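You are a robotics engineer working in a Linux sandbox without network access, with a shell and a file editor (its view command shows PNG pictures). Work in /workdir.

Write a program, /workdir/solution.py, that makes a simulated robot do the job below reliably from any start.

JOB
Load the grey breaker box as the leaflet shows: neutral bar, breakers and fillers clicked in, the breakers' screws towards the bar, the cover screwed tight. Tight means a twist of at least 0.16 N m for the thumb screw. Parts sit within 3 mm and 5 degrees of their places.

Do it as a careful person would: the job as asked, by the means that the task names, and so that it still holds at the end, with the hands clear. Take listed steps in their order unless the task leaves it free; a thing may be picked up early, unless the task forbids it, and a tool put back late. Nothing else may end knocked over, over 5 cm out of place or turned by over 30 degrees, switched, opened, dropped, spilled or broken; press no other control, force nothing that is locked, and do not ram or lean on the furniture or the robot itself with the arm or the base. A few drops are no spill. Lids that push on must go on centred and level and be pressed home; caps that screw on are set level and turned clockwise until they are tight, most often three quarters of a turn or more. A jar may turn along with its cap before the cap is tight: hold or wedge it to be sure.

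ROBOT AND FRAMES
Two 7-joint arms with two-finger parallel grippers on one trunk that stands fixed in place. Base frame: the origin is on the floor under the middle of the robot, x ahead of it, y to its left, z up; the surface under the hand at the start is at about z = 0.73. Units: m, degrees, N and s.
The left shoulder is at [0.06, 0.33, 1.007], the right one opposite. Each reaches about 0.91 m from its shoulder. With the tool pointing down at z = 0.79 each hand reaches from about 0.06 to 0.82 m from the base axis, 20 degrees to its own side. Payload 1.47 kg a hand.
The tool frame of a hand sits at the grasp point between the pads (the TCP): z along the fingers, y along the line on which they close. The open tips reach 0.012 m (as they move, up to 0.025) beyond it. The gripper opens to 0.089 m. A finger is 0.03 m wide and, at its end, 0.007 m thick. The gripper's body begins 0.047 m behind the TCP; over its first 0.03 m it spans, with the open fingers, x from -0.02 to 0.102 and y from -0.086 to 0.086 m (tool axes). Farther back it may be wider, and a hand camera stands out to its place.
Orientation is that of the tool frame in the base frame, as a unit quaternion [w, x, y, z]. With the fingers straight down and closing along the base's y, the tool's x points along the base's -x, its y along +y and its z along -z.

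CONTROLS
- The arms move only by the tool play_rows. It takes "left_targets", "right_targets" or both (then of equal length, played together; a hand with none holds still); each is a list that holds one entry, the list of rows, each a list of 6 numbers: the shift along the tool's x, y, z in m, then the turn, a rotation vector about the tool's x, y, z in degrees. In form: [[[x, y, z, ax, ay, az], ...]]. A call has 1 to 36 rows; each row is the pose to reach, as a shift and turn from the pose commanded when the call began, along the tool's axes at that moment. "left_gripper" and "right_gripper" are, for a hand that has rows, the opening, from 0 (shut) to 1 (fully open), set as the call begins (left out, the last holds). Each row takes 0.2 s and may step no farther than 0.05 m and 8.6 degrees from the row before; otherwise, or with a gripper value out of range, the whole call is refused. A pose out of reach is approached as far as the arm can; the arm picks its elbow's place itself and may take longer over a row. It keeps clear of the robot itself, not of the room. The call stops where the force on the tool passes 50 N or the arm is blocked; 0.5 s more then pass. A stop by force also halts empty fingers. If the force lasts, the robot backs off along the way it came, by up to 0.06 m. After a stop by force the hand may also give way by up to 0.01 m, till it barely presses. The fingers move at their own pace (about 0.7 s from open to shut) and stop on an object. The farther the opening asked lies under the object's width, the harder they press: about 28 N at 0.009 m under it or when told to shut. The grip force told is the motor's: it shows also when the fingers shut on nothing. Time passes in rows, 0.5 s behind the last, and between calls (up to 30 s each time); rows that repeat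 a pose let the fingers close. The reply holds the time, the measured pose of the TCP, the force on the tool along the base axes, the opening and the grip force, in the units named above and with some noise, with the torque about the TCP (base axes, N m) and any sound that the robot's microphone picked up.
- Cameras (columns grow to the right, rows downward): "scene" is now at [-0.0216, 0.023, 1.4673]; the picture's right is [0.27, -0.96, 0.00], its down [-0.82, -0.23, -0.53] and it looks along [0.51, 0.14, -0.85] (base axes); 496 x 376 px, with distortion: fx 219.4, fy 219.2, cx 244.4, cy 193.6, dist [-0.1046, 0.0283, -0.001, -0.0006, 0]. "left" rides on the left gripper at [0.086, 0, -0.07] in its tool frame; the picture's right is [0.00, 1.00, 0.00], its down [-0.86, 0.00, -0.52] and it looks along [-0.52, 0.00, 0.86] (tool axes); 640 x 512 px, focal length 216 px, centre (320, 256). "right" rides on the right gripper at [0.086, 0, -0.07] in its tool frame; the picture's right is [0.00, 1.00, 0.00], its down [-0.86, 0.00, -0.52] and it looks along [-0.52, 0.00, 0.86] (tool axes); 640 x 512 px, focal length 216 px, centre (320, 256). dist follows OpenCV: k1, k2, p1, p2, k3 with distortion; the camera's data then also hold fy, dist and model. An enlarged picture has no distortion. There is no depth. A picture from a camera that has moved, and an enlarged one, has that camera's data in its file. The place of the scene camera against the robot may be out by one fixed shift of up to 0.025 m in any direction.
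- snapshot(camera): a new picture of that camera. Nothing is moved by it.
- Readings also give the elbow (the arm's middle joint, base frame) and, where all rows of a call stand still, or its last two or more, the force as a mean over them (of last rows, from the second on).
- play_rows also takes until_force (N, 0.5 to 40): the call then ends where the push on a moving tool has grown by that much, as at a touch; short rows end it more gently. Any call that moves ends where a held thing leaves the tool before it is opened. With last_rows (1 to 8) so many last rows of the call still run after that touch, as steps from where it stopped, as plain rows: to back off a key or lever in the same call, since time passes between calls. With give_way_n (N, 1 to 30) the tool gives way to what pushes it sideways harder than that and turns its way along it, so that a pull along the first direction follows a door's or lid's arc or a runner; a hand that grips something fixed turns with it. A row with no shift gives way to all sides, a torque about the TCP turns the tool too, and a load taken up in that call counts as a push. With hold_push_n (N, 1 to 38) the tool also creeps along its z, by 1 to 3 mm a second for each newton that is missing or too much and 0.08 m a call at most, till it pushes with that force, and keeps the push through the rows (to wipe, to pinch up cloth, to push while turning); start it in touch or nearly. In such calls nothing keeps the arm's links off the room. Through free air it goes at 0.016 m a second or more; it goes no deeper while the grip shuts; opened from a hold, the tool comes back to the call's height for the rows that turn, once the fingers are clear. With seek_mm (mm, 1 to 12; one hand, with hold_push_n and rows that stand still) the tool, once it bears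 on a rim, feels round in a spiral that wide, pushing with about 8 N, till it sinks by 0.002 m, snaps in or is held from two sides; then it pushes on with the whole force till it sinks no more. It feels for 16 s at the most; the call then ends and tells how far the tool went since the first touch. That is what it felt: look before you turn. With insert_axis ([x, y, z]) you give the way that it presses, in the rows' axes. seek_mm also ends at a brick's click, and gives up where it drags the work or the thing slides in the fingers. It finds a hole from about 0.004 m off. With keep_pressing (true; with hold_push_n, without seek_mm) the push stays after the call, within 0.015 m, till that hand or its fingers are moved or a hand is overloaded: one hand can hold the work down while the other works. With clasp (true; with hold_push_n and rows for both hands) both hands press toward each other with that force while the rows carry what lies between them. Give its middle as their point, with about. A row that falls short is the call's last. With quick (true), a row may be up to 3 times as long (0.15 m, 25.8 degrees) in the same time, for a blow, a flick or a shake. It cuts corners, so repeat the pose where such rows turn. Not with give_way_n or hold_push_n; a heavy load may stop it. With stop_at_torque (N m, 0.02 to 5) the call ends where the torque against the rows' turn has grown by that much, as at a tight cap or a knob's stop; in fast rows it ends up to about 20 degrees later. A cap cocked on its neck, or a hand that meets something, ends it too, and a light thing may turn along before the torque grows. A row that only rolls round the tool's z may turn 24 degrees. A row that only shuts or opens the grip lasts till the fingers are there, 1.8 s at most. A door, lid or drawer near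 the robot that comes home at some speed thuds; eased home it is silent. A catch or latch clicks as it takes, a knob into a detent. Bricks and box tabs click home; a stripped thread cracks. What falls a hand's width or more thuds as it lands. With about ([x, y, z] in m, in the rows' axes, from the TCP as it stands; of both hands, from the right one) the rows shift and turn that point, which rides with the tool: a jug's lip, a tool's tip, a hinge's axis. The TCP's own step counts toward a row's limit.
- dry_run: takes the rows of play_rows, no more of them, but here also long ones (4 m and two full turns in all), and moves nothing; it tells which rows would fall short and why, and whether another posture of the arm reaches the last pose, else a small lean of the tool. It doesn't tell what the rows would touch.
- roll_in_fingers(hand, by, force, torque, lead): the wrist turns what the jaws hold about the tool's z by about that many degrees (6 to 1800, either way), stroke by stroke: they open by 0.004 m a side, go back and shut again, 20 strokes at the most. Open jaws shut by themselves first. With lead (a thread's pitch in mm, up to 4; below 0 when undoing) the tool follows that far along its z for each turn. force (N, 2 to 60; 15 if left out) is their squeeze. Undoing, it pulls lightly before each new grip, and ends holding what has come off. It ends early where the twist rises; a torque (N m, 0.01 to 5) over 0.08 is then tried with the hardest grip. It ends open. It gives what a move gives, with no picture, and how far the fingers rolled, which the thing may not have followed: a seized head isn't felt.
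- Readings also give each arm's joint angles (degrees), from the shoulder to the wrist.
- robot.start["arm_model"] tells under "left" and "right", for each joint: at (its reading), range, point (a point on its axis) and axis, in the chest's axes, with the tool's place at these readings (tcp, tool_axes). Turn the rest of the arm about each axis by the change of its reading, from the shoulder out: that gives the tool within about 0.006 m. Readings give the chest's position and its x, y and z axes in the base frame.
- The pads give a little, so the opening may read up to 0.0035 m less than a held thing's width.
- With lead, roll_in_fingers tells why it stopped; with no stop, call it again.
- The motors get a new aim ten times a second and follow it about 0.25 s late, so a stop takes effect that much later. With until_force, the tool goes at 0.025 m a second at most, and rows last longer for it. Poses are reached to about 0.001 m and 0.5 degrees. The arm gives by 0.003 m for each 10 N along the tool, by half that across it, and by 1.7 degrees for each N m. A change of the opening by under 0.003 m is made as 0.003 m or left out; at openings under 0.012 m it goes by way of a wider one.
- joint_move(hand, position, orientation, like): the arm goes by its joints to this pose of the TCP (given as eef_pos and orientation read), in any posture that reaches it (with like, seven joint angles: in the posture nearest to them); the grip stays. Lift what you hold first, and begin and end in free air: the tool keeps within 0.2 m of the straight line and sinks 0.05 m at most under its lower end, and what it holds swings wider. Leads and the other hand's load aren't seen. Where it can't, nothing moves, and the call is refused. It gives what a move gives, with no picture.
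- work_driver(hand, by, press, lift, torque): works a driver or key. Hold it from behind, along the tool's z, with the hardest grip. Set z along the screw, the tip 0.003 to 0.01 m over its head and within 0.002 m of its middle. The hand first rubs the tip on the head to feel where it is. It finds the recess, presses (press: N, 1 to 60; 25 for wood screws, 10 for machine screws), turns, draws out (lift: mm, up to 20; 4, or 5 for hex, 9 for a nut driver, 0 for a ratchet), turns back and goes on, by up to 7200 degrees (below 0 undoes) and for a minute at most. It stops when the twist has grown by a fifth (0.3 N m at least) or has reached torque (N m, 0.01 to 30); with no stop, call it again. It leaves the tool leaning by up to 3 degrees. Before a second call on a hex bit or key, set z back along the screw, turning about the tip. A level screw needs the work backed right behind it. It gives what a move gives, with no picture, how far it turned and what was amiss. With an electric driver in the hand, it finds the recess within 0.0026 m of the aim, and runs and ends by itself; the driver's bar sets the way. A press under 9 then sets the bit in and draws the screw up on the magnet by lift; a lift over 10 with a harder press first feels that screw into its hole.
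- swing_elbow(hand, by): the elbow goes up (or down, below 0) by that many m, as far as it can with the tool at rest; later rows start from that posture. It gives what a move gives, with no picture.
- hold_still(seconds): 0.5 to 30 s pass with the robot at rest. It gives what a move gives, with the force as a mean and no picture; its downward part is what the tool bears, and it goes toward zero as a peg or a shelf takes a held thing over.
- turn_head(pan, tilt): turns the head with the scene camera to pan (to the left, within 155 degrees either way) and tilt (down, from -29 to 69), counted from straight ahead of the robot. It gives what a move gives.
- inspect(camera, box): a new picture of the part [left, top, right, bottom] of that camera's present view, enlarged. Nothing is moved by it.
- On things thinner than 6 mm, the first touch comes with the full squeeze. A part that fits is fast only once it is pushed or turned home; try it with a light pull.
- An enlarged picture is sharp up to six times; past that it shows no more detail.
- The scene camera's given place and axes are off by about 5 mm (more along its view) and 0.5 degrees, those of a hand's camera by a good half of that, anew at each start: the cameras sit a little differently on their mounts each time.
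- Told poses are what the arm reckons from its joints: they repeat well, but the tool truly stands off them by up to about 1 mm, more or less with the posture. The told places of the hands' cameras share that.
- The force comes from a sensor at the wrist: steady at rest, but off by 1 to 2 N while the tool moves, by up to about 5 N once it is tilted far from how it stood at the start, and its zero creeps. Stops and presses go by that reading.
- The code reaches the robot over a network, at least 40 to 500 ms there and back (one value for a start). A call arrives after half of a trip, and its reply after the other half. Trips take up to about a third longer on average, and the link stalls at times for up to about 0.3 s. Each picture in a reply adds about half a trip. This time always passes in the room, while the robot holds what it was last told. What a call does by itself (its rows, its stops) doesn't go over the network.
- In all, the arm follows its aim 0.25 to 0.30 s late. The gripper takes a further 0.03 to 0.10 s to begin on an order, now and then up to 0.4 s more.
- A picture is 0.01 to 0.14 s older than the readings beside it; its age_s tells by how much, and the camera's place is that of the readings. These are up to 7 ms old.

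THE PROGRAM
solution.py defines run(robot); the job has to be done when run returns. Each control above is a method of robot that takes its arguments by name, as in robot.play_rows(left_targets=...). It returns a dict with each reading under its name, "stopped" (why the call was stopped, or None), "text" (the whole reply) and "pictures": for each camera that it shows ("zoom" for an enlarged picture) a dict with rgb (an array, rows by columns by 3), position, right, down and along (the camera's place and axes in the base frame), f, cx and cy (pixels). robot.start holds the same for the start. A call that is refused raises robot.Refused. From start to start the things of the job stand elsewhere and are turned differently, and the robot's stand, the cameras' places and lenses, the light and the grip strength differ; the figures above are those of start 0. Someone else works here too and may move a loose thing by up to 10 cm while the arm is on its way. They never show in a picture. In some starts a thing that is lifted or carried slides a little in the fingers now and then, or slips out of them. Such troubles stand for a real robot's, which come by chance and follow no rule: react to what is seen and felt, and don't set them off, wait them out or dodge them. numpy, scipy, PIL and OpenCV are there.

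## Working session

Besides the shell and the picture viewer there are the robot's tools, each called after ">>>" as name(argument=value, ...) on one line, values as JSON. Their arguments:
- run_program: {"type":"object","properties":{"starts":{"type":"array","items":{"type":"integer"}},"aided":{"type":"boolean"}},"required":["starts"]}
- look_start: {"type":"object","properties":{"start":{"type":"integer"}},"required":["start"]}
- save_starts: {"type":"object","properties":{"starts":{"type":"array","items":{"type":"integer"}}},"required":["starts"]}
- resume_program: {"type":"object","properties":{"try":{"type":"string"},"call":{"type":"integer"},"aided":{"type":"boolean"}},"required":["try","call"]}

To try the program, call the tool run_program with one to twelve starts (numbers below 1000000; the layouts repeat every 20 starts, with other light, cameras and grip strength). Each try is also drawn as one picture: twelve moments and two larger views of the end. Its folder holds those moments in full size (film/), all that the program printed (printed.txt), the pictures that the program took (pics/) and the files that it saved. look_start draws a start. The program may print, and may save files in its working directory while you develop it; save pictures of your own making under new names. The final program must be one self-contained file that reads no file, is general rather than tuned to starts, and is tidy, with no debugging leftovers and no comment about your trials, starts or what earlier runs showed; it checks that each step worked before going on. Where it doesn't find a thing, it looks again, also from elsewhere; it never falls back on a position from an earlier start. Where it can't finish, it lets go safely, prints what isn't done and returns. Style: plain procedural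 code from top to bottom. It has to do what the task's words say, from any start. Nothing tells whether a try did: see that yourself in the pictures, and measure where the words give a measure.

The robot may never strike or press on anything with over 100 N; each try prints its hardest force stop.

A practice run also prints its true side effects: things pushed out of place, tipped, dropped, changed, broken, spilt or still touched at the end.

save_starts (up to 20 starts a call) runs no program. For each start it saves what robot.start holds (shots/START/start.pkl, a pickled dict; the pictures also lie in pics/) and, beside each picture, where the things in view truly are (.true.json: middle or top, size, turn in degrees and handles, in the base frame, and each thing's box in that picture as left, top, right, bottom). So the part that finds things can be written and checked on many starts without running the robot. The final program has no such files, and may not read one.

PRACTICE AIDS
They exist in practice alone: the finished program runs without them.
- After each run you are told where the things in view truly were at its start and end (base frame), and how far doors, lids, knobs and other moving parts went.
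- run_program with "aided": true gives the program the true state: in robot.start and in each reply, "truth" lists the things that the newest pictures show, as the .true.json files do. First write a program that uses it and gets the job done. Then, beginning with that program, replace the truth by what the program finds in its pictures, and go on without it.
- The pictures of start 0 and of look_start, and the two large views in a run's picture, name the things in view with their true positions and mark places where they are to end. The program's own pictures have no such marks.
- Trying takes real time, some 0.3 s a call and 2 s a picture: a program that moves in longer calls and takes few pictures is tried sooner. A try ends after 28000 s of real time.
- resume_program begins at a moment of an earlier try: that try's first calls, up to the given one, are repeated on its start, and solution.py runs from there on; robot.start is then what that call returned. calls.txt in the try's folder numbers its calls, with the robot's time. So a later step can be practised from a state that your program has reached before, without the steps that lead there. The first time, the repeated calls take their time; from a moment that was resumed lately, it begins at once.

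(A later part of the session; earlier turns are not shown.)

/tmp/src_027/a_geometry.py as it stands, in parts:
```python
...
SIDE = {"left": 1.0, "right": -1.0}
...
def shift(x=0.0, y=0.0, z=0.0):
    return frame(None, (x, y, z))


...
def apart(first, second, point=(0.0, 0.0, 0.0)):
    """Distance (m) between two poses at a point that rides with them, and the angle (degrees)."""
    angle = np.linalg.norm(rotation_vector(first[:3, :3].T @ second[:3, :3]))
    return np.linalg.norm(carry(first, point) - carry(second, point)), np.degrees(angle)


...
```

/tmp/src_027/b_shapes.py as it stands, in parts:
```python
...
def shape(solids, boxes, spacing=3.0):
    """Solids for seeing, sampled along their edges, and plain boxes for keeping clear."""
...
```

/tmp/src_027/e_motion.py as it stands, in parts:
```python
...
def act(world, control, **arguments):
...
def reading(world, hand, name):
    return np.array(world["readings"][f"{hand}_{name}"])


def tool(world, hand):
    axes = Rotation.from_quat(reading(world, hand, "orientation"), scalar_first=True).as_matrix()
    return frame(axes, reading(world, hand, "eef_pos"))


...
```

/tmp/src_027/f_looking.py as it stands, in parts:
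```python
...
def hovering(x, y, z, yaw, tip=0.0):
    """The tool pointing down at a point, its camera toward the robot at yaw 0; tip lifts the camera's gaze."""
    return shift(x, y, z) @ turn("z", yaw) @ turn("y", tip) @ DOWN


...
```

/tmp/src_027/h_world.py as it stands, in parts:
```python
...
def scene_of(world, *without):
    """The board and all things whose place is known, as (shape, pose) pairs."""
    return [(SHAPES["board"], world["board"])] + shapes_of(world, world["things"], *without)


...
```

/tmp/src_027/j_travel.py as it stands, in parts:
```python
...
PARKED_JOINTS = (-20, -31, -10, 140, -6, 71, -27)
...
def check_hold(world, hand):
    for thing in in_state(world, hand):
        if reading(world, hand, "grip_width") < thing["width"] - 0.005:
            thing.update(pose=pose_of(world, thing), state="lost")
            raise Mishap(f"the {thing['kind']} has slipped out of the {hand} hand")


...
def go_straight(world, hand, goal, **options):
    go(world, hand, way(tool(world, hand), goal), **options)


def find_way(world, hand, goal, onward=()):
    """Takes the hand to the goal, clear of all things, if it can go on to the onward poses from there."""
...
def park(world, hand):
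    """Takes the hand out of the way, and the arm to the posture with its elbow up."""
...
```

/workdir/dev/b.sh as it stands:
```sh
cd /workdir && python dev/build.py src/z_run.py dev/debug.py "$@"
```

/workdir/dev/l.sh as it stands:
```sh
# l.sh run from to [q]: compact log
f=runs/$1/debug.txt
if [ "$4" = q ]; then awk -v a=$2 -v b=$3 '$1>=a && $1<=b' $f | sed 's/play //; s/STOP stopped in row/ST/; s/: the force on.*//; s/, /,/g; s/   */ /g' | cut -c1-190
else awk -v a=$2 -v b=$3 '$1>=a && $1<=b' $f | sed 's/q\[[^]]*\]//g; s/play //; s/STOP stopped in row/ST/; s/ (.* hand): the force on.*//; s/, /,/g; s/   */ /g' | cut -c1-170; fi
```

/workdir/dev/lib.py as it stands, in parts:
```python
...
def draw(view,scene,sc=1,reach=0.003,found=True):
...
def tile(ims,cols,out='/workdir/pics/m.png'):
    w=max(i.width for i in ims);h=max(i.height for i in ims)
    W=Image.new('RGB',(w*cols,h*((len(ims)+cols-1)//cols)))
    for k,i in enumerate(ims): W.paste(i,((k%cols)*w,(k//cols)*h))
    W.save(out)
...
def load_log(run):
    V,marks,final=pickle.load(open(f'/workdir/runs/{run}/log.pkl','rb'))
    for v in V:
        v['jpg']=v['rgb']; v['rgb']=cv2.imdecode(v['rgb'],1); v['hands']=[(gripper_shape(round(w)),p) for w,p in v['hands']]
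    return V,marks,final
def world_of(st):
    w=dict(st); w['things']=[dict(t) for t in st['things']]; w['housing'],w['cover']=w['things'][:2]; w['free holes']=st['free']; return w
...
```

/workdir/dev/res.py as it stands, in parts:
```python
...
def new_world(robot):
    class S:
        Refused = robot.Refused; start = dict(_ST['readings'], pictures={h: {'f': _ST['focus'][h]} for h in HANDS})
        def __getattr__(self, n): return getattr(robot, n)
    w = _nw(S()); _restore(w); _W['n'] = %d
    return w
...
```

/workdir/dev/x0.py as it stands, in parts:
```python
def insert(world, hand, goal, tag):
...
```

```bash
cd /workdir; sh dev/l.sh 027_start66 1009 1062 | grep -v 'plan screw loose inf'; echo ...;  sh dev/l.sh 027_start66 1263 1300 | grep -v 'plan screw loose inf'; grep -c . runs/027_start66/calls.txt
```

```text
1009.4 #479 l [649.4,107.2,923.1] F[0.0,0.3,-0.4] w34.1 
1009.4 SCREW_IN (146.5,71.5)
1009.4 plan screw loose 3.3 [('r',11)] 
1009.4 plan screw loose 3.3 [('r',11)] 
1009.4 HOLD_OVER screw [524.0,-290.2,749.0] [-0.0,0.0,-127.3]
1009.4 plan screw loose 3.3 [('r',11)] 
1009.4 TAKE right screw [524.0,-290.2,749.0] [-0.0,0.0,-127.3] 11
1014.5 #481 l [330.2,500.9,999.2] F[0.1,0.2,-0.4] w34.1 
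1015.9 #482 r [329.2,-500.1,997.7] F[0.1,0.2,-0.2] w34.1 
1018.9 #484 r [524.0,-289.9,892.7] F[0.0,0.3,-0.3] w34.1 
1020.4 #487 r [524.3,-291.1,894.0] F[0.0,0.3,-0.4] w34.1 
1026.0 #488 r [523.6,-289.7,787.9] F[0.1,0.1,-0.2] w34.1 
1027.5 #489 r [523.8,-289.7,789.1] F[0.2,0.3,-0.3] w34.1 
1029.0 #490 r [523.8,-289.7,789.1] F[0.1,0.2,-0.3] w22.8 
1031.7 #491 r [523.7,-290.2,789.1] F[0.1,0.3,-0.4] w22.8 
1034.5 #492 r [524.0,-290.1,796.9] F[0.2,0.4,-0.5] w22.8 
1036.2 #493 r [524.2,-290.6,873.9] F[0.1,0.2,-0.5] w22.8 
1036.2 plan screw right 0.8 [('r',84)] 
1037.8 #495 r [616.1,-226.2,906.1] F[0.1,0.1,-0.1] w0.0 ST 4 (right hand): the held thing left the tool; the commanded pose is now the
1037.8 !!!! the screw has slipped out of the right hand
1037.8 SEARCH
1042.0 #497 r [330.0,-500.0,999.6] F[0.5,0.2,-0.2] w0.0 
1045.7 #498 l [378.4,431.4,950.4] F[0.0,0.2,-0.4] w34.1 r [379.6,-8.9,949.6] F[0.1,0.2,-0.3] w0.0 
1048.7 #501 l [377.1,251.0,950.0] F[-0.1,0.3,-0.5] w34.1 r [374.5,-188.5,949.6] F[0.0,0.2,-0.2] w0.0 
1051.6 #504 l [376.7,71.5,950.1] F[0.0,0.2,-0.3] w34.1 r [374.1,-369.3,950.7] F[0.0,0.4,-0.3] w0.0 
1056.1 #507 l [447.0,151.0,950.3] F[-0.1,0.1,-0.4] w34.1 r [443.5,-349.3,949.6] F[0.3,0.3,-0.4] w0.0 
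1059.0 #510 l [447.5,330.7,949.4] F[-0.1,0.2,-0.4] w34.1 r [444.6,-168.8,950.2] F[0.1,-0.2,-0.5] w0.0 
1061.9 #513 l [450.4,510.4,950.4] F[0.0,0.1,-0.3] w34.1 r [446.1,10.7,949.9] F[0.1,0.1,-0.5] w0.0 
1061.9 SCREW_IN (146.5,71.5)
1061.9 HOLD_OVER screw [557.4,-295.9,750.6] [12.1,9.0,-148.9]
1061.9 MAKE_WAY screw [557.4,-295.9,750.6] [12.1,9.0,-148.9] 1 1
1061.9 SET_DOWN screw [557.4,-295.9,750.6] [12.1,9.0,-148.9] 1
1061.9 MAKE_WAY screw [557.4,-295.9,750.6] [12.1,9.0,-148.9] 0 2
1061.9 SET_DOWN screw [557.4,-295.9,750.6] [12.1,9.0,-148.9] 2
1061.9 !!!! no way is found to bring the screw to its place
1061.9 SEARCH
...
1263.4 #625 l [449.7,511.1,949.8] F[-0.2,0.1,-0.6] w34.1 r [446.2,11.2,950.6] F[0.1,0.5,-0.9] w0.0 
1263.4 SCREW_IN (146.5,71.5)
1263.4 plan screw loose 3.2 [('r',0)] 
1263.4 plan screw loose 3.2 [('r',0)] 
1263.4 HOLD_OVER screw [553.4,-294.2,749.0] [0.0,0.0,-150.4]
1263.4 plan screw loose 3.2 [('r',0)] 
1263.4 TAKE right screw [553.4,-294.2,749.0] [0.0,0.0,-150.4] 0
1275.7 #629 l [330.6,499.7,999.9] F[-0.1,0.1,-0.6] w34.1 
1277.4 #630 r [446.1,11.2,950.6] F[0.1,0.2,-0.8] w34.8 
1280.8 #632 r [553.9,-294.5,892.8] F[0.0,0.5,-0.8] w34.8 
1282.3 #635 r [550.9,-294.9,894.0] F[0.1,0.4,-0.7] w34.8 
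1287.9 #636 r [551.1,-295.5,788.2] F[0.1,0.2,-0.7] w34.8 
1289.6 #637 r [551.1,-295.5,788.2] F[0.2,0.3,-0.6] w24.0 
1292.3 #638 r [551.1,-295.5,788.1] F[0.1,0.2,-0.9] w24.0 
1295.1 #639 r [551.0,-295.7,796.3] F[0.5,0.1,-1.0] w24.0 
1296.8 #640 r [550.4,-296.0,873.3] F[0.2,0.1,-0.7] w24.0 
1296.8 plan screw right 0.8 [('r',84)] 
1299.4 #642 r [675.7,-185.7,928.1] F[0.1,0.0,-0.6] w24.0 
1299.4 grip [151] 0.17
1299.4 plan screw right 0.8 [('r',84)] 
1299.4 LOWER_INTO screw [675.9,-185.7,888.7] [0.3,-0.0,-84.7]
759
```

```bash
cd /workdir; cat dev/v.py; sh dev/l.sh 027_start66 1299 1445 | grep -v 'plan screw loose inf' | head -24; sh dev/l.sh 027_start66 1425 1470 | grep -v 'plan screw loose inf' | tail -32; python dev/v.py 027_start66 148 149 150 151
```

```text
# v.py run id id ... [-n no overlay]: draws the views with what the program believed
exec(open('/workdir/dev/lib.py').read())
V,_,_=load_log(sys.argv[1]); ims=[]
for a in sys.argv[2:]:
    v=V[int(a.rstrip('n'))]; w=world_of(v['state'])
    v2=dict(v); sc=[] if a.endswith('n') or w['board'] is None else scene_of(w)[1:]
    I=draw(v,sc,640/v['rgb'].shape[1]); I=Image.fromarray((255*(np.asarray(I)/255.)**0.8).astype(np.uint8)); ImageDraw.Draw(I).text((4,4),a+' '+v['hand'],fill=(255,255,0)); ims.append(I)
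tile(ims,min(len(ims),2 if len(ims)<5 else 3))
1299.4 #642 r [675.7,-185.7,928.1] F[0.1,0.0,-0.6] w24.0 
1299.4 grip [151] 0.17
1299.4 plan screw right 0.8 [('r',84)] 
1299.4 LOWER_INTO screw [675.9,-185.7,888.7] [0.3,-0.0,-84.7]
1302.0 #645 r [676.8,-184.1,922.6] F[0.0,0.1,-0.6] w24.0 
1305.8 #646 r [677.4,-184.8,855.1] F[0.1,0.1,-0.8] w24.0 
1307.4 #647 r [677.5,-183.8,855.4] F[0.0,0.1,-0.4] w24.0 
1310.9 #648 r [677.2,-184.6,837.3] F[0.2,0.3,-0.6] w24.0 
1313.7 #649 r [676.6,-185.0,837.6] F[-0.1,0.2,-0.8] w24.0 
1316.4 #650 r [676.9,-184.6,845.1] F[0.0,0.2,-0.8] w24.0 
1319.2 #651 r [676.7,-184.5,845.0] F[0.1,0.5,-0.8] w24.0 
1320.8 #652 r [677.5,-186.8,855.1] F[0.2,0.0,-0.7] w24.0 
1324.3 #653 r [677.8,-187.2,837.8] F[0.2,0.3,-0.8] w24.0 
1327.1 #654 r [677.8,-187.4,838.0] F[0.2,0.3,-0.7] w24.0 
1329.8 #655 r [677.6,-187.3,845.5] F[0.2,0.0,-0.9] w24.0 
1332.6 #656 r [677.6,-187.8,846.0] F[-0.2,0.3,-0.9] w24.0 
1334.2 #657 r [676.8,-181.5,854.1] F[-0.1,0.2,-0.5] w24.0 
1337.5 #658 r [677.2,-181.5,837.3] F[0.4,0.0,-0.4] w24.0 
1340.3 #659 r [677.0,-181.4,837.4] F[0.2,0.1,-1.0] w24.0 
1343.1 #660 r [677.0,-181.6,846.3] F[0.2,0.1,-0.8] w24.0 
1345.8 #661 r [677.2,-181.4,846.2] F[0.3,-0.1,-0.5] w24.0 
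1347.4 #662 r [679.6,-184.3,854.3] F[0.2,0.1,-0.7] w24.0 
1350.9 #663 r [680.0,-184.0,837.7] F[0.0,0.1,-0.9] w24.0 
1353.7 #664 r [680.2,-183.8,837.7] F[-0.1,0.2,-0.6] w24.0 
1425.7 #691 r [674.4,-182.3,846.0] F[0.2,0.1,-0.7] w23.5 
1427.3 #692 r [677.4,-188.9,854.7] F[0.2,0.1,-0.7] w23.5 
1430.8 #693 r [677.9,-190.1,837.7] F[0.2,0.1,-0.5] w23.5 
1433.6 #694 r [678.1,-190.1,837.8] F[0.1,0.2,-0.7] w23.5 
1436.3 #695 r [677.6,-190.2,845.8] F[0.4,0.0,-0.5] w23.5 
1439.0 #696 r [677.9,-190.0,845.6] F[0.3,0.1,-0.6] w23.5 
1440.8 #697 r [677.2,-184.0,928.0] F[0.2,0.2,-0.7] w23.5 
1440.8 !!!! the screw does not go into its seat
1440.8 SCREW_IN (146.5,71.5)
1440.8 plan screw right 0.8 [('r',84)] 
1440.8 HOLD_OVER screw [677.2,-184.0,888.6] [0.0,0.0,-84.5]
1440.8 plan screw right 0.8 [('r',84)] 
1442.9 #699 r [677.3,-185.0,928.0] F[0.5,0.2,-0.7] w23.5 
1442.9 grip [153] 0.14
1442.9 plan screw right 0.8 [('r',84)] 
1442.9 LOWER_INTO screw [677.3,-185.0,888.6] [0.0,0.0,-84.5]
1445.4 #702 r [677.2,-184.2,922.3] F[0.4,0.4,-0.4] w23.5 
1449.2 #703 r [677.2,-185.0,855.7] F[0.2,0.1,-0.5] w23.5 
1450.8 #704 r [677.1,-184.8,854.9] F[0.1,0.1,-0.6] w23.5 
1454.3 #705 r [677.0,-184.1,838.2] F[0.2,0.4,-0.5] w23.5 
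1457.1 #706 r [677.2,-184.4,838.2] F[0.2,0.3,-0.9] w23.5 
1459.8 #707 r [677.4,-184.3,846.1] F[0.4,0.2,-0.8] w23.5 
1462.6 #708 r [677.6,-183.9,845.7] F[0.3,0.3,-0.6] w23.5 
1464.1 #709 r [677.5,-187.2,854.8] F[0.1,0.3,-0.8] w23.5 
1467.7 #710 r [677.1,-187.5,838.2] F[0.2,0.2,-0.5] w23.5 
```

View /workdir/pics/m.png

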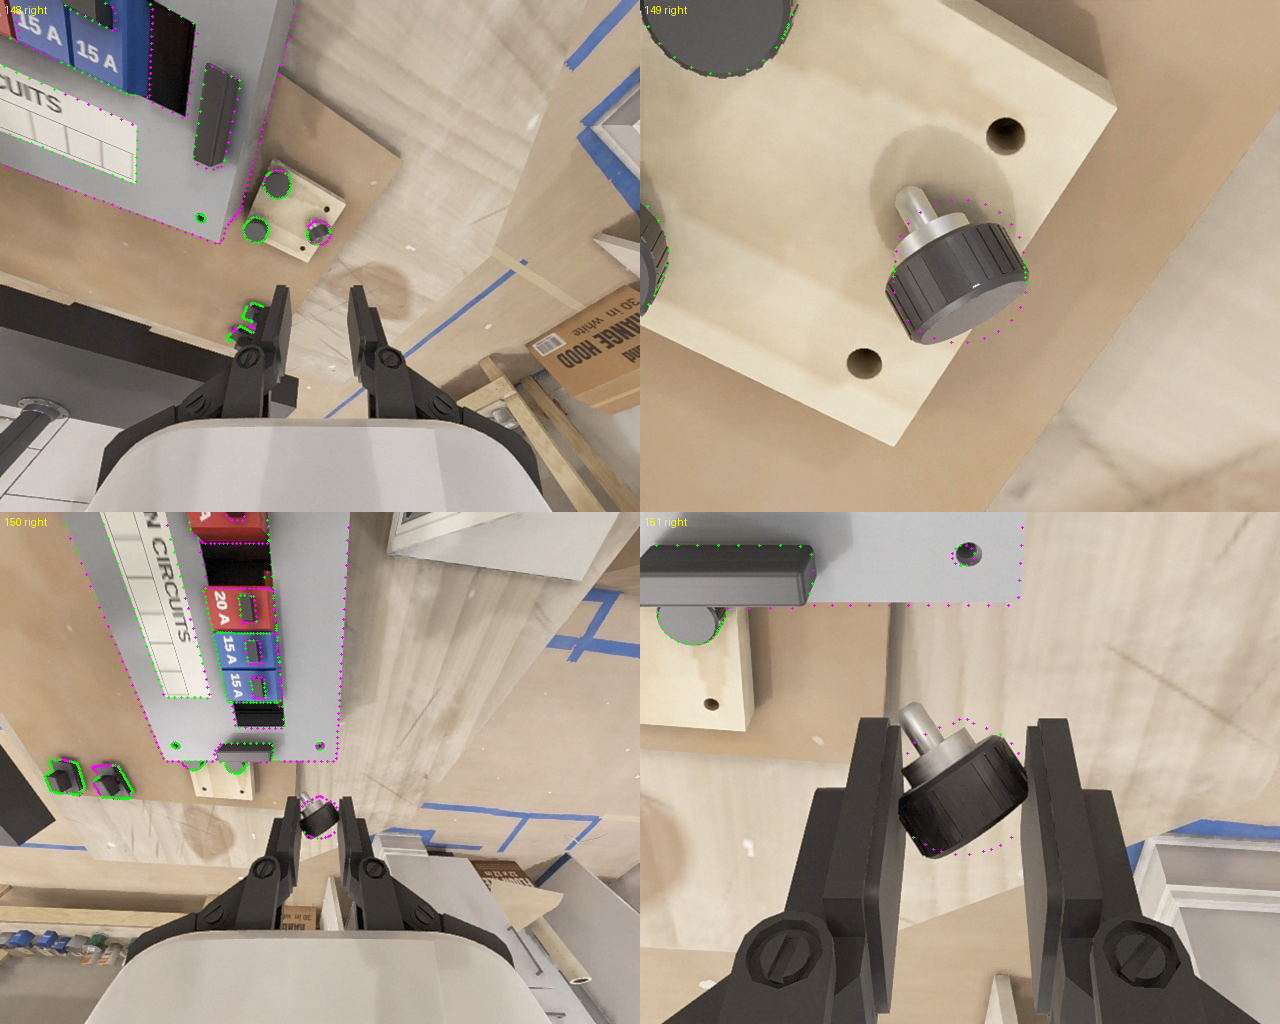

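```bash
cd /workdir; sh dev/l.sh 027_start60 680 735 | grep -v plan | cut -c1-110 | tail -26; echo; sh dev/l.sh 027_start69 1090 1175 | cut -c1-170; echo; sh dev/l.sh 027_start61 412 426;  sh dev/l.sh 027_start63 420 434
```

```text
 693.6 #404 l [568.6,344.0,860.2] F[-0.2,-0.5,-0.7] w62.4 
 695.1 #406 l [567.7,344.1,884.7] F[0.0,-0.7,-0.6] w62.4 
 696.2 #408 l [568.9,344.0,884.7] F[0.0,-0.7,-0.7] w62.4 
 701.6 #409 l [567.4,344.9,779.4] F[-0.2,-0.2,-0.6] w62.4 
 702.9 #410 l [568.3,344.9,779.4] F[-0.1,-0.8,-0.4] w62.4 
 704.3 #411 l [568.0,344.9,779.4] F[0.4,0.3,0.5] w50.8 
 706.1 #412 l [568.9,345.1,780.0] F[-0.3,-0.8,-6.0] w50.8 ST 6
 707.3 #413 l [568.8,344.1,780.2] F[0.0,-0.1,-5.2] w50.8 
 709.2 #414 l [568.8,344.1,780.4] F[0.1,-0.2,-0.5] w62.4 
 710.9 #415 l [568.5,344.4,860.8] F[0.2,-0.7,-0.6] w62.4 
 710.9 !!!! the cover is caught
 710.9 PUT_COVER_ON
 710.9 SET_DOWN cover [505.4,345.4,756.1] [0.4,0.1,-91.1]
 710.9 TAKE left cover [505.4,345.4,756.1] [0.4,0.1,-91.1] 0
 714.7 #416 l [568.5,344.3,860.8] F[0.2,-0.6,-0.6] w62.4 
 716.2 #418 l [568.1,344.1,885.9] F[0.2,-0.8,-0.8] w62.4 
 717.5 #420 l [568.8,344.2,884.3] F[0.3,-0.5,0.3] w62.4 
 722.9 #421 l [568.6,343.6,779.4] F[0.3,-0.5,-0.5] w62.4 
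 724.3 #422 l [568.5,343.6,779.4] F[-2.1,-0.2,-0.4] w50.8 
 727.0 #423 l [568.8,343.4,786.9] F[0.1,-0.5,-6.1] w50.8 
 728.6 #424 l [569.0,343.3,864.2] F[0.0,-0.3,-5.9] w50.8 
 728.6 dry left hand would fall short: row 25,26,27 (row 25: joint 2,7 at its end (1 is at the shoulder); shor
 728.6 dry left hand would fall short: row 14,15,16 (row 14: the arm would meet the robot's body; short by 0.0
 728.6 dry left hand would fall short: row 15,16,17 (row 15: the arm would meet the robot's body; short by 0.0
 728.6 dry left hand would fall short: row 15,16,17,18 (row 15: the arm would meet the robot's body; short by 
 733.1 #430 l [328.8,499.5,999.4] F[0.5,-0.9,-5.9] w50.8 

1145.7 #483 roll l [471.0,239.5,834.4] F[-0.2,0.0,-0.5] w34.1 951.0 STOP the twist at the wrist rose to the torque asked for
1147.0 #484 l [471.0,239.5,834.4] F[-0.2,0.1,-0.5] w34.1 
1148.7 #485 l [470.6,239.7,919.8] F[-0.2,0.1,-0.3] w34.1 
1148.7 !!!! the screw does not draw tight
1148.7 SCREW_IN (-146.5,-71.5)
1148.7 plan screw loose 0.0 [('l',7)] 
1148.7 TAKE left screw [471.0,238.2,803.3] [0.0,-0.1,-90.8] 7
1150.4 #486 l [470.6,239.7,919.7] F[-0.2,0.1,-0.4] w34.1 
1152.1 #488 l [471.6,237.9,947.5] F[-0.3,0.2,-0.7] w34.1 
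1153.6 #491 l [471.6,236.5,947.7] F[-0.4,0.1,-0.6] w34.1 
1159.2 #492 l [471.8,236.6,843.0] F[-0.2,-0.3,-0.3] w34.1 
1160.7 #493 l [472.2,236.8,843.1] F[1.7,0.9,-0.9] w22.4 
1162.0 #494 l [472.2,236.8,843.1] F[0.5,1.6,0.0] w22.4 
1173.0 #495 roll l [472.2,236.5,843.1] F[-0.2,0.3,-0.7] w34.1 1.0 STOP the twist at the wrist rose to the torque asked for
1174.4 #496 l [472.2,236.5,843.1] F[-0.8,0.4,-1.0] w34.1 

 413.6 #247 r [260.3,43.0,866.6] F[1.5,0.1,-0.3] w86.7 
 413.6 way red [0.37] 
 414.6 #250 r [260.1,43.8,866.8] F[1.7,0.6,-0.3] w86.7 
 420.0 #251 r [287.2,43.0,765.5] F[1.6,0.4,-0.4] w86.7 
 421.9 #252 r [287.2,43.0,765.5] F[1.6,0.5,-0.4] w0.0 
 423.7 #253 r [287.2,43.0,765.5] F[1.7,0.5,-0.4] w87.7 
 425.3 #254 r [259.7,43.1,867.3] F[1.3,0.4,-0.9] w87.7 
 425.3 !!!! the right hand missed the red
 425.3 SEARCH
 420.0 #231 l [254.0,-141.8,866.5] F[0.3,0.2,-0.1] w87.1 
 420.0 way red [0.14] 
 421.4 #234 l [254.9,-140.4,866.6] F[0.4,0.2,-0.4] w87.1 
 426.9 #235 l [254.3,-141.2,762.5] F[-0.1,0.2,-0.3] w87.1 
 429.2 #236 l [255.4,-140.9,765.4] F[0.9,3.7,7.1] w0.0 
 431.6 #237 l [254.9,-140.7,765.1] F[0.0,0.3,-0.6] w87.1 
 433.3 #238 l [254.2,-141.0,867.3] F[0.0,0.5,-0.3] w87.1 
 433.3 !!!! the left hand missed the red
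 433.3 SEARCH
```

```bash
cd /workdir; sh dev/l.sh 027_start60 1430 1620 | grep -v plan | awk '{print}' | cut -c1-90 | awk 'NR<14 || NR%4==0' | head -34; for k in screw filler; do grep -h -B2 "LOWER_INTO $k" runs/027_start6*/debug.txt | grep ' grip' | awk '{print $NF}' | sort -n | tr '\n' ' '; echo; done
```

```text
1435.1 #599 r [524.8,-244.2,788.2] F[0.0,-0.9,0.1] w34.0 
1436.7 #600 r [524.8,-244.3,788.3] F[0.0,-1.0,0.2] w22.4 
1439.4 #601 r [524.7,-244.1,788.3] F[0.0,-0.9,0.3] w22.4 
1442.0 #602 r [525.0,-244.5,796.3] F[0.0,-0.9,-0.4] w22.4 
1443.6 #603 r [525.1,-243.9,873.2] F[-0.2,-1.0,0.0] w22.4 
1448.5 #605 r [408.8,-162.6,927.9] F[0.1,-0.8,-0.2] w22.4 
1448.5 grip [102] 0.22
1448.5 LOWER_INTO screw [408.7,-162.8,888.5] [0.4,-0.1,172.5]
1450.8 #608 r [409.2,-162.1,923.0] F[-0.1,-0.8,-0.2] w22.4 
1454.5 #609 r [408.2,-162.2,856.1] F[-0.1,-0.8,-0.1] w22.4 
1455.9 #610 r [409.1,-162.5,854.8] F[0.0,-0.9,-0.1] w22.4 
1458.5 #611 r [407.9,-162.2,844.2] F[-3.0,-1.2,1.7] w22.4 ST 10
1461.1 #612 r [408.0,-161.7,844.2] F[-3.6,0.4,1.1] w22.4 
1467.8 #615 r [406.6,-161.4,855.4] F[-0.1,-0.9,0.0] w22.4 
1478.1 #619 r [406.7,-161.6,853.9] F[-0.1,-0.9,-0.3] w21.9 
1487.0 #623 r [411.3,-163.1,855.1] F[-0.2,-0.8,-0.1] w21.9 
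1496.1 #627 r [408.4,-164.0,846.4] F[0.0,-0.8,0.1] w21.9 
1505.1 #631 r [409.5,-159.3,846.9] F[-0.4,-0.9,0.9] w21.9 ST 9
1514.5 #635 r [406.6,-164.9,855.3] F[-0.1,-0.7,0.0] w21.9 
1524.7 #639 r [405.5,-164.5,855.0] F[-0.1,-0.8,-0.1] w21.9 
1533.7 #643 r [407.2,-159.4,855.0] F[-0.2,-0.6,-0.3] w21.9 
1542.6 #647 r [411.1,-164.6,846.9] F[-0.1,-0.9,-0.1] w21.9 
1551.5 #651 r [411.8,-159.9,846.9] F[-0.1,-0.9,0.1] w21.9 ST 8
1560.8 #655 r [403.5,-162.0,855.1] F[-0.1,-0.6,-0.1] w21.9 
1571.0 #659 r [404.1,-161.4,854.9] F[-0.2,-0.9,0.0] w21.9 
1572.7 HOLD_OVER screw [408.8,-162.2,888.7] [0.1,0.2,172.3]
1577.1 #665 r [407.5,-161.9,924.1] F[-0.1,-0.6,0.1] w21.9 
1587.4 #669 r [407.0,-161.2,844.4] F[-2.5,0.7,0.8] w22.4 
1596.8 #673 r [405.7,-161.4,844.2] F[0.4,-1.1,0.6] w22.4 ST 10
1603.4 #677 r [405.3,-160.7,844.0] F[-0.1,-0.7,0.1] w34.0 
1609.4 #681 l [330.2,499.9,1000.2] F[0.5,-1.1,0.1] w34.0 
0.14 0.17 0.22 0.33 0.34 0.47 0.66 0.69 0.70 0.71 0.76 0.77 0.78 0.79 0.80 0.80 0.81 0.83 0.83 0.84 0.84 0.85 0.85 0.88 0.88 0.91 0.92 0.93 0.94 0.94 0.97 0.97 0.98 0.98 0.98 0.99 0.99 0.99 
0.88 0.88 0.89 0.90 0.91 0.91 0.92 0.93 0.93 0.93 0.94 0.94 0.94 
```

```bash
cd /workdir; grep -B2 "LOWER_INTO screw" runs/027_start6*/debug.txt | grep ' grip' | awk '$NF<0.72' | cut -c1-80; sh dev/l.sh 027_start69 975 1146 | grep -v plan | cut -c1-150 | tail -14
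```

```text
runs/027_start60/debug.txt-1448.5     grip [102] 0.22
runs/027_start60/debug.txt-1574.7     grip [104] 0.34
runs/027_start63/debug.txt-1394.6     grip [99] 0.33
runs/027_start65/debug.txt-1251.3     grip [105] 0.71
runs/027_start65/debug.txt-1487.5     grip [111] 0.69
runs/027_start66/debug.txt-1299.4     grip [151] 0.17
runs/027_start66/debug.txt-1442.9     grip [153] 0.14
runs/027_start68/debug.txt-1405.0     grip [95] 0.70
runs/027_start69/debug.txt- 981.3     grip [79] 0.66
runs/027_start69/debug.txt-1425.4     grip [93] 0.47
 995.9 #468 l [471.8,237.7,843.0] F[-1.6,-0.3,-1.8] w22.9 ST 4
 997.2 #469 l [471.8,237.7,843.0] F[-3.4,-0.4,-0.2] w22.9 
 999.1 #470 l [472.7,238.1,843.3] F[0.0,-0.5,-1.0] w34.8 
1000.8 #471 l [471.9,237.7,923.3] F[-0.2,-0.1,-0.6] w34.8 
1000.8 TAKE left screw [472.6,237.8,803.3] [0.0,-0.1,-90.8] 7
1002.2 #472 l [471.9,237.7,923.2] F[-0.2,-0.1,-0.6] w34.8 
1004.4 #474 l [472.9,238.3,947.8] F[-0.1,0.2,-0.5] w34.8 
1005.9 #477 l [471.5,238.0,948.0] F[-0.5,0.5,-0.7] w34.8 
1011.4 #478 l [470.6,237.8,842.8] F[-0.4,0.3,-0.6] w34.8 
1013.1 #479 l [471.4,238.6,843.0] F[1.7,1.4,-0.5] w22.4 
1014.4 #480 l [471.4,238.6,843.0] F[1.8,1.2,-0.5] w22.4 
1075.1 #481 roll l [471.5,239.2,839.0] F[-0.2,0.1,-0.5] w34.1 1000.0 
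1079.0 #482 l [471.3,238.5,839.0] F[-0.4,0.1,-0.5] w34.1 
1145.7 #483 roll l [471.0,239.5,834.4] F[-0.2,0.0,-0.5] w34.1 951.0 STOP the twist at the wrist rose to the torque asked for
```

```bash
cd /workdir; cat > dev/v2.py <<'E'
# v2.py run:id ...
exec(open('/workdir/dev/lib.py').read())
ims=[];C={}
for s in sys.argv[1:]:
    r,a=s.split(':')
    if r not in C: C[r]=load_log(r)[0]
    v=C[r][int(a.rstrip('n'))]; w=world_of(v['state'])
    sc=[] if a.endswith('n') or w['board'] is None else scene_of(w)[1:]
    I=draw(v,sc,440/v['rgb'].shape[1]); I=Image.fromarray((255*(np.asarray(I)/255.)**0.7).astype(np.uint8)); ImageDraw.Draw(I).text((4,4),s+' '+v['hand'],fill=(255,255,0)); ims.append(I)
tile(ims,min(len(ims),3))
E
python dev/v2.py 027_start60:102 027_start60:104 027_start63:99 027_start69:93 027_start69:79 027_start65:111; grep -h "roll" runs/027_start6*/debug.txt | awk '{print $1,$5,$6,$7,$(19),$20,$21,$22,$23}' | head -24
```

```text
910.3 [590.3, 109.0, 840.3] 1070.0    
973.7 [590.1, 109.8, 838.4] 839.0 STOP the twist at
988.9 [590.7, 109.0, 838.6] 1.0 STOP the twist at
1121.8 [447.5, 129.4, 839.8] 1050.0    
1195.1 [447.6, 129.5, 837.9] 886.0 STOP the twist at
1208.9 [449.0, 128.2, 837.9] 1.0 STOP the twist at
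1334.9 [550.8, -181.6, 840.2] 1040.0    
1406.3 [551.1, -181.9, 837.7] 887.0 STOP the twist at
1420.4 [551.5, -182.0, 837.5] 1.0 STOP the twist at
1684.5 [406.3, -161.0, 839.6] 1070.0    
1748.5 [406.7, -161.2, 836.1] 840.0 STOP the twist at
1764.1 [406.6, -162.2, 836.5] 1.0 STOP the twist at
943.0 [635.0, 189.0, 840.0] 1030.0    
1014.4 [635.1, 189.2, 838.6] 912.0 STOP the twist at
1027.6 [635.3, 188.5, 838.8] 1.0 STOP the twist at
1158.2 [491.8, 196.6, 839.3] 1010.0    
1228.6 [491.6, 196.5, 836.2] 940.0 STOP the twist at
1241.1 [491.7, 196.4, 836.1] 1.0 STOP the twist at
1364.8 [619.9, -104.3, 839.7] 1090.0    
1429.0 [620.0, -103.7, 835.7] 840.0 STOP the twist at
1444.4 [620.6, -104.0, 835.9] 1.0 STOP the twist at
1568.0 [475.8, -97.3, 840.4] 1040.0    
1639.0 [475.4, -96.4, 838.3] 887.0 STOP the twist at
1652.7 [475.3, -97.4, 838.4] 1.0 STOP the twist at
```

View /workdir/pics/m.png

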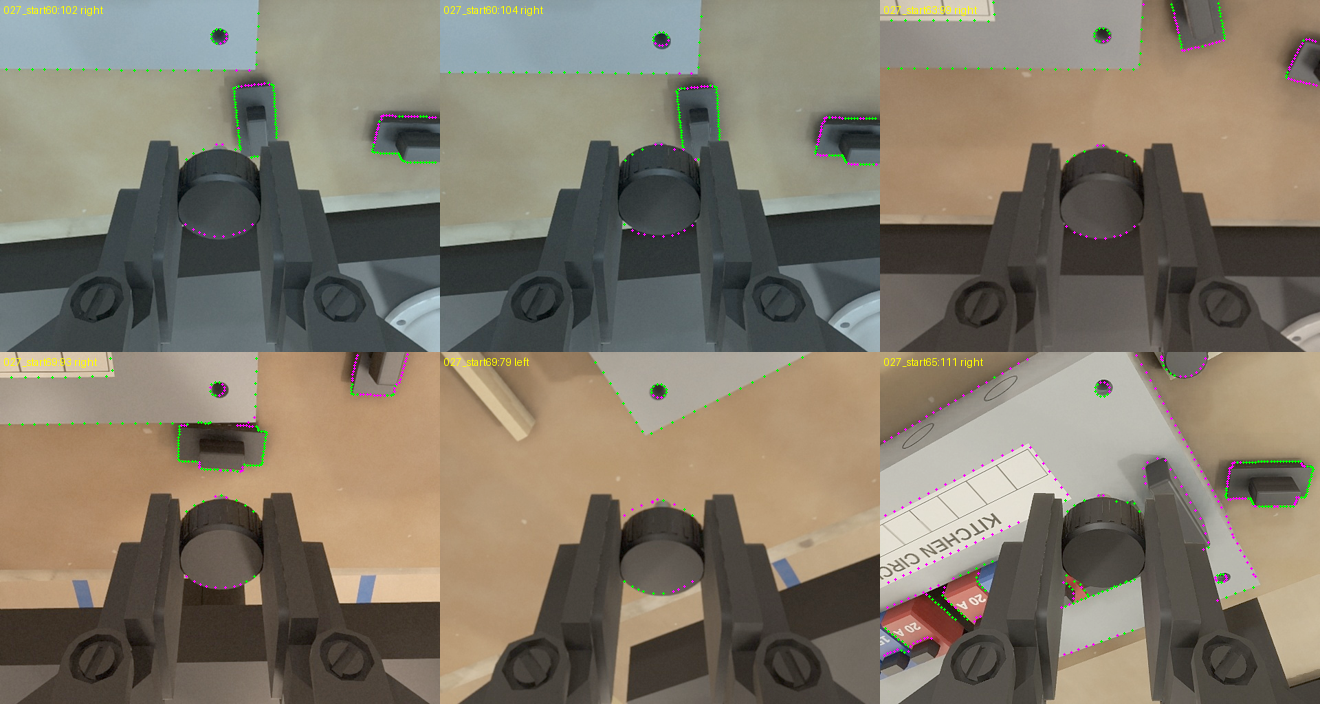

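```bash
cd /workdir; sh dev/l.sh 027_start60 1455 1530 | grep -v plan | cut -c1-90; sh dev/l.sh 027_start60 1580 1620 | grep -v plan | cut -c1-90
```

```text
1455.9 #610 r [409.1,-162.5,854.8] F[0.0,-0.9,-0.1] w22.4 
1458.5 #611 r [407.9,-162.2,844.2] F[-3.0,-1.2,1.7] w22.4 ST 10
1461.1 #612 r [408.0,-161.7,844.2] F[-3.6,0.4,1.1] w22.4 
1463.7 #613 r [409.1,-162.1,852.5] F[-0.1,-0.7,-0.3] w22.4 
1466.4 #614 r [409.1,-162.2,852.0] F[-0.3,-0.9,0.0] w22.4 
1467.8 #615 r [406.6,-161.4,855.4] F[-0.1,-0.9,0.0] w22.4 
1470.2 #616 r [406.4,-161.6,843.4] F[-1.4,-0.4,-3.8] w21.9 ST 9
1472.8 #617 r [406.4,-161.6,845.7] F[-0.2,-1.0,-0.2] w21.9 
1475.5 #618 r [406.5,-161.6,853.8] F[0.1,-0.9,-0.2] w21.9 
1478.1 #619 r [406.7,-161.6,853.9] F[-0.1,-0.9,-0.3] w21.9 
1479.5 #620 r [411.3,-162.8,854.8] F[-0.2,-0.8,0.0] w21.9 
1481.8 #621 r [411.7,-162.4,847.0] F[-0.6,-1.1,0.8] w21.9 ST 8
1484.4 #622 r [411.8,-162.6,847.0] F[-0.3,-0.8,0.2] w21.9 
1487.0 #623 r [411.3,-163.1,855.1] F[-0.2,-0.8,-0.1] w21.9 
1489.7 #624 r [411.2,-163.0,854.8] F[-0.2,-0.9,-0.1] w21.9 
1491.1 #625 r [409.3,-164.2,855.6] F[0.0,-1.0,-0.1] w21.9 
1493.5 #626 r [407.8,-164.3,845.7] F[0.0,-0.6,-0.1] w21.9 ST 9
1496.1 #627 r [408.4,-164.0,846.4] F[0.0,-0.8,0.1] w21.9 
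1498.7 #628 r [408.2,-164.2,854.4] F[-0.2,-0.7,-0.2] w21.9 
1501.4 #629 r [408.3,-164.0,854.3] F[0.0,-0.8,-0.3] w21.9 
1502.8 #630 r [409.4,-160.0,854.6] F[-0.3,-1.1,-0.1] w21.9 
1505.1 #631 r [409.5,-159.3,846.9] F[-0.4,-0.9,0.9] w21.9 ST 9
1507.8 #632 r [409.3,-159.3,846.9] F[-0.1,-0.8,0.1] w21.9 
1510.4 #633 r [409.1,-159.1,855.4] F[0.0,-0.9,-0.2] w21.9 
1513.0 #634 r [409.0,-159.0,855.1] F[-0.1,-0.9,-0.1] w21.9 
1514.5 #635 r [406.6,-164.9,855.3] F[-0.1,-0.7,0.0] w21.9 
1516.8 #636 r [406.1,-164.6,847.2] F[-0.2,-1.1,0.6] w21.9 ST 9
1519.4 #637 r [405.9,-164.3,847.2] F[0.1,-0.8,-0.4] w21.9 
1522.0 #638 r [405.4,-164.4,855.1] F[0.0,-1.0,-0.2] w21.9 
1524.7 #639 r [405.5,-164.5,855.0] F[-0.1,-0.8,-0.1] w21.9 
1526.1 #640 r [406.8,-159.6,854.9] F[0.1,-0.9,-0.1] w21.9 
1528.4 #641 r [407.3,-159.1,847.0] F[-0.3,-0.8,0.2] w21.9 ST 9
1580.8 #666 r [407.2,-162.2,856.7] F[-0.3,-0.7,0.2] w21.9 
1582.2 #667 r [408.5,-161.8,855.7] F[-0.1,-0.7,0.2] w21.9 
1584.8 #668 r [406.4,-161.9,844.6] F[-2.8,-1.3,1.1] w22.4 ST 10
1587.4 #669 r [407.0,-161.2,844.4] F[-2.5,0.7,0.8] w22.4 
1590.0 #670 r [408.0,-160.9,852.9] F[-0.3,-0.7,-0.2] w22.4 
1592.7 #671 r [408.3,-161.1,852.5] F[-0.2,-0.5,0.0] w22.4 
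1594.1 #672 r [405.1,-161.8,855.8] F[-0.1,-0.5,0.1] w22.4 
1596.8 #673 r [405.7,-161.4,844.2] F[0.4,-1.1,0.6] w22.4 ST 10
1599.4 #674 r [406.4,-160.6,843.9] F[2.6,0.4,-1.1] w22.4 
1600.8 #675 r [406.4,-160.6,843.9] F[0.1,-0.4,-0.2] w22.4 ST 4
1602.0 #676 r [406.4,-160.6,843.9] F[2.6,0.1,-1.0] w22.4 
1603.4 #677 r [405.3,-160.7,844.0] F[-0.1,-0.7,0.1] w34.0 
1605.1 #678 r [405.1,-160.6,924.2] F[-0.1,-1.0,0.1] w34.0 
1605.1 TAKE left screw [408.1,-161.6,803.4] [-0.0,0.1,172.1] 10
1608.2 #680 r [329.4,-500.3,999.6] F[0.0,-0.6,0.0] w34.0 
1609.4 #681 l [330.2,499.9,1000.2] F[0.5,-1.1,0.1] w34.0 
1613.8 #683 l [407.8,-161.5,947.8] F[0.8,-0.9,0.3] w34.0 
1614.9 #686 l [407.3,-161.6,948.1] F[0.9,-0.9,0.5] w34.0 
```

```bash
cd /workdir; cat > dev/t26.py <<'E'
from lib import *
S=pickle.load(open('/workdir/shots/4/start.pkl','rb'))
M=S['arm_model']['right']; print(M if not isinstance(M,dict) else {k:v for k,v in M.items()})
E
cd dev; python t26.py | cut -c1-1500; grep -h -B1 ' join ' ../runs/02[17]_start*/debug.txt | grep -v join | grep -o '[lr] \[[^]]*\].*q\[[^]]*\]' | sed 's/F\[[^]]*\]//; s/w[0-9.]*//' | awk -F'q' '{print $2}' | tr -d '[],' | awk '{if ($3>75 || $3<-75) print}' | sort -n | awk 'NR%2' | head -40 | paste - - -
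```

```text
{'at': [78.97, -35.35, -47.1, 125.82, -25.48, 80.89, -137.98], 'range': [[-175.0, 175.0], [-116.0, 118.0], [-175.0, 175.0], [-3.0, 181.0], [-175.0, 175.0], [-95.0, 178.0], [-175.0, 175.0]], 'point': [[0.06, -0.33, 0.0], [0.06, -0.33, 0.0], [0.0276, -0.4964, 0.239], [0.0709, -0.4751, 0.2597], [0.3527, -0.2662, 0.2747], [0.3527, -0.2662, 0.2747], [0.4093, -0.2154, 0.1777]], 'axis': [[0.0, 0.0, 1.0], [-0.9815, 0.1914, 0.0], [-0.1107, -0.5679, 0.8156], [-0.5539, 0.7167, 0.4238], [0.734, 0.6606, -0.1579], [-0.6691, 0.7432, -0.0011], [0.0011, -0.0005, -1.0]], 'slides': [False, False, False, False, False, False, False], 'tcp': [0.4095, -0.2155, 0.0279], 'tool_axes': [[-1.0, 0.0003, -0.0011], [0.0003, 1.0, -0.0005], [0.0011, -0.0005, -1.0]]}
-154 46 136 138 -30 81 -3	-145 54 132 137 -37 86 4	-133 66 129 136 -46 96 14
-112 90 132 132 -59 119 29	116 34 -154 139 15 73 -47	116 35 -154 140 15 73 -47
```

```bash
cd /workdir; python - <<'E'
import sys
sys.path.insert(0,'/workdir/dev'); from ed import *
fn('j_travel.py','park','''def park(world, hand):
    """Takes the hand out of the way, and the arm to the posture with its elbow up, if need be by a detour."""
    goal = hovering(0.33, SIDE[hand] * 0.5, 1.0, 180)
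    for ahead, inward in ((0.0, 0.0), (0.0, 0.0), (0.16, 0.1), (0.24, 0.16), (0.0, 0.0)):
        start = shift(ahead, -SIDE[hand] * inward) @ goal
        if apart(tool(world, hand), start)[0] > 0.02 and not find_way(world, hand, start):
            go_straight(world, hand, shift(z=max(0.99 - tool(world, hand)[2, 3], 0)) @ tool(world, hand))
        try:
            if np.abs(reading(world, hand, "joint angles") - PARKED_JOINTS).max() > 25:
                act(world, "joint_move", hand=hand, position=goal[:3, 3].tolist(), like=list(PARKED_JOINTS),
                    orientation=Rotation.from_matrix(goal[:3, :3]).as_quat(scalar_first=True).tolist())
            break
        except world["robot"].Refused:
            act(world, "swing_elbow", hand=hand, by=0.3)
    check_hold(world, hand)
''')
E
cat > dev/x9.py <<'E'

def run(robot):
    world = new_world(robot); world['readings'].update({k: v for k, v in robot.start.items() if k != 'pictures'})
    try: park(world, 'right')
    except Exception: print(traceback.format_exc()[-600:])
    print(reading(world, 'right', 'joint angles'))
E
python dev/res.py 027_start64 | cut -c1-400
```

```text
[(0, 'pull_housing', 28), (1, 'click_in', 28), (2, 'click_in', 86), (3, 'click_in', 149), (4, 'click_in', 176), (5, 'click_in', 208), (6, 'click_in', 236), (7, 'click_in', 286), (8, 'click_in', 320), (9, 'click_in', 352), (10, 'click_in', 354), (11, 'click_in', 356), (12, 'click_in', 358), (13, 'click_in', 360), (14, 'click_in', 362), (15, 'click_in', 364)]
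```

```bash
cd /workdir; python dev/res.py 027_start64 9 dev/x9.py
```

```text
2129 lines
click_in call 352
```

>>> resume_program(try="027_start64", call=351)

```text
start 64: the program ran to its end; ended at 632 s after 11 calls; force stops 0; side effects: sp breaker6 is still touched; picture: runs/028_start64/film.png
truly, at the start (base frame, m): breaker housing middle [0.492, -0.005, 0.773], turned -92.0 degrees; breaker cover middle [0.503, 0.355, 0.77], turned -92.0 degrees; neutral bar middle [0.281, 0.478, 0.747], turned -127.0 degrees; double breaker middle [0.31, 0.278, 0.767], turned -91.0 degrees; twenty amp breaker middle [0.318, 0.035, 0.778], turned -92.0 degrees; fifteen amp breaker middle [0.321, 0.155, 0.778], turned -92.0 degrees; twenty amp breaker middle [0.346, -0.32, 0.754], turned -150.0 degrees; twenty amp breaker middle [0.323, 0.215, 0.778], turned -92.0 degrees; fifteen amp breaker middle [0.316, -0.025, 0.778], turned -92.0 degrees; fifteen amp breaker middle [0.35, 0.098, 0.754], turned 77.0 degrees; filler plate middle [0.291, -0.173, 0.755], turned 113.0 degrees; filler plate middle [0.31, -0.225, 0.755], turned -92.0 degrees; thumb screw middle [0.464, -0.233, 0.761], turned -92.0 degrees; thumb screw middle [0.515, -0.235, 0.761], turned -92.0 degrees; thumb screw middle [0.462, -0.285, 0.761], turned -92.0 degrees; thumb screw middle [0.514, -0.287, 0.761], turned -92.0 degrees
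truly, at the end (base frame, m): breaker housing middle [0.492, -0.005, 0.773], turned -92.0 degrees; breaker cover middle [0.503, 0.355, 0.77], turned -92.0 degrees; neutral bar middle [0.44, -0.004, 0.78], turned 88.0 degrees; double breaker middle [0.51, 0.096, 0.791], turned -92.0 degrees; twenty amp breaker middle [0.509, 0.058, 0.791], turned -92.0 degrees; fifteen amp breaker middle [0.508, 0.032, 0.791], turned -92.0 degrees; twenty amp breaker middle [0.506, -0.044, 0.791], turned -92.0 degrees; twenty amp breaker middle [0.507, 0.007, 0.791], turned -92.0 degrees; fifteen amp breaker middle [0.505, -0.069, 0.791], turned -92.0 degrees; fifteen amp breaker middle [0.371, -0.514, 0.986], turned 58.0 degrees; filler plate middle [0.291, -0.173, 0.755], turned 113.0 degrees; filler plate middle [0.31, -0.225, 0.755], turned -92.0 degrees; thumb screw middle [0.464, -0.233, 0.761], turned -92.0 degrees; thumb screw middle [0.516, -0.235, 0.761], turned -92.0 degrees; thumb screw middle [0.462, -0.285, 0.761], turned -92.0 degrees; thumb screw middle [0.514, -0.287, 0.761], turned -92.0 degrees
[-20.4 -31.3  -9.8 139.8  -5.4  71.5 -27. ]
```

```bash
cd /workdir; sh dev/l.sh 028_start64 0 2000 q; tail -12 runs/028_start64/calls.txt
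```

```text
 620.7 #354 swin r [331.0,-499.4,1001.0] F[0.1,0.8,-1.4] w46.1 q[-174,37,149,139,-19,75,-14] 
 621.9 #356 swin r [330.9,-499.6,1000.8] F[-0.2,0.8,-1.8] w46.1 q[-174,37,149,139,-19,74,-14] 
 624.5 #358 r [490.2,-400.0,999.9] F[0.0,0.7,-1.7] w46.1 q[-135,12,130,120,-10,69,-1] 
 625.7 #360 swin r [490.2,-400.0,999.7] F[0.1,0.8,-1.9] w46.1 q[-135,12,130,120,-10,69,-1] 
 627.8 #362 r [569.7,-339.8,999.6] F[0.1,0.6,-1.9] w46.1 q[-135,-10,130,103,8,70,-7] 
 631.8 #363 join r [329.8,-500.0,1000.3] F[0.0,0.5,-1.3] w46.1 q[-20,-31,-10,140,-5,72,-27] 
348 613.1 s play_rows
349 614.4 s play_rows
350 614.6 s dry_run
351 618.9 s play_rows
352 620.7 s swing_elbow
353 621.9 s swing_elbow
354 622.1 s dry_run
355 624.5 s play_rows
356 625.7 s swing_elbow
357 625.9 s dry_run
358 627.8 s play_rows
359 631.8 s joint_move
```

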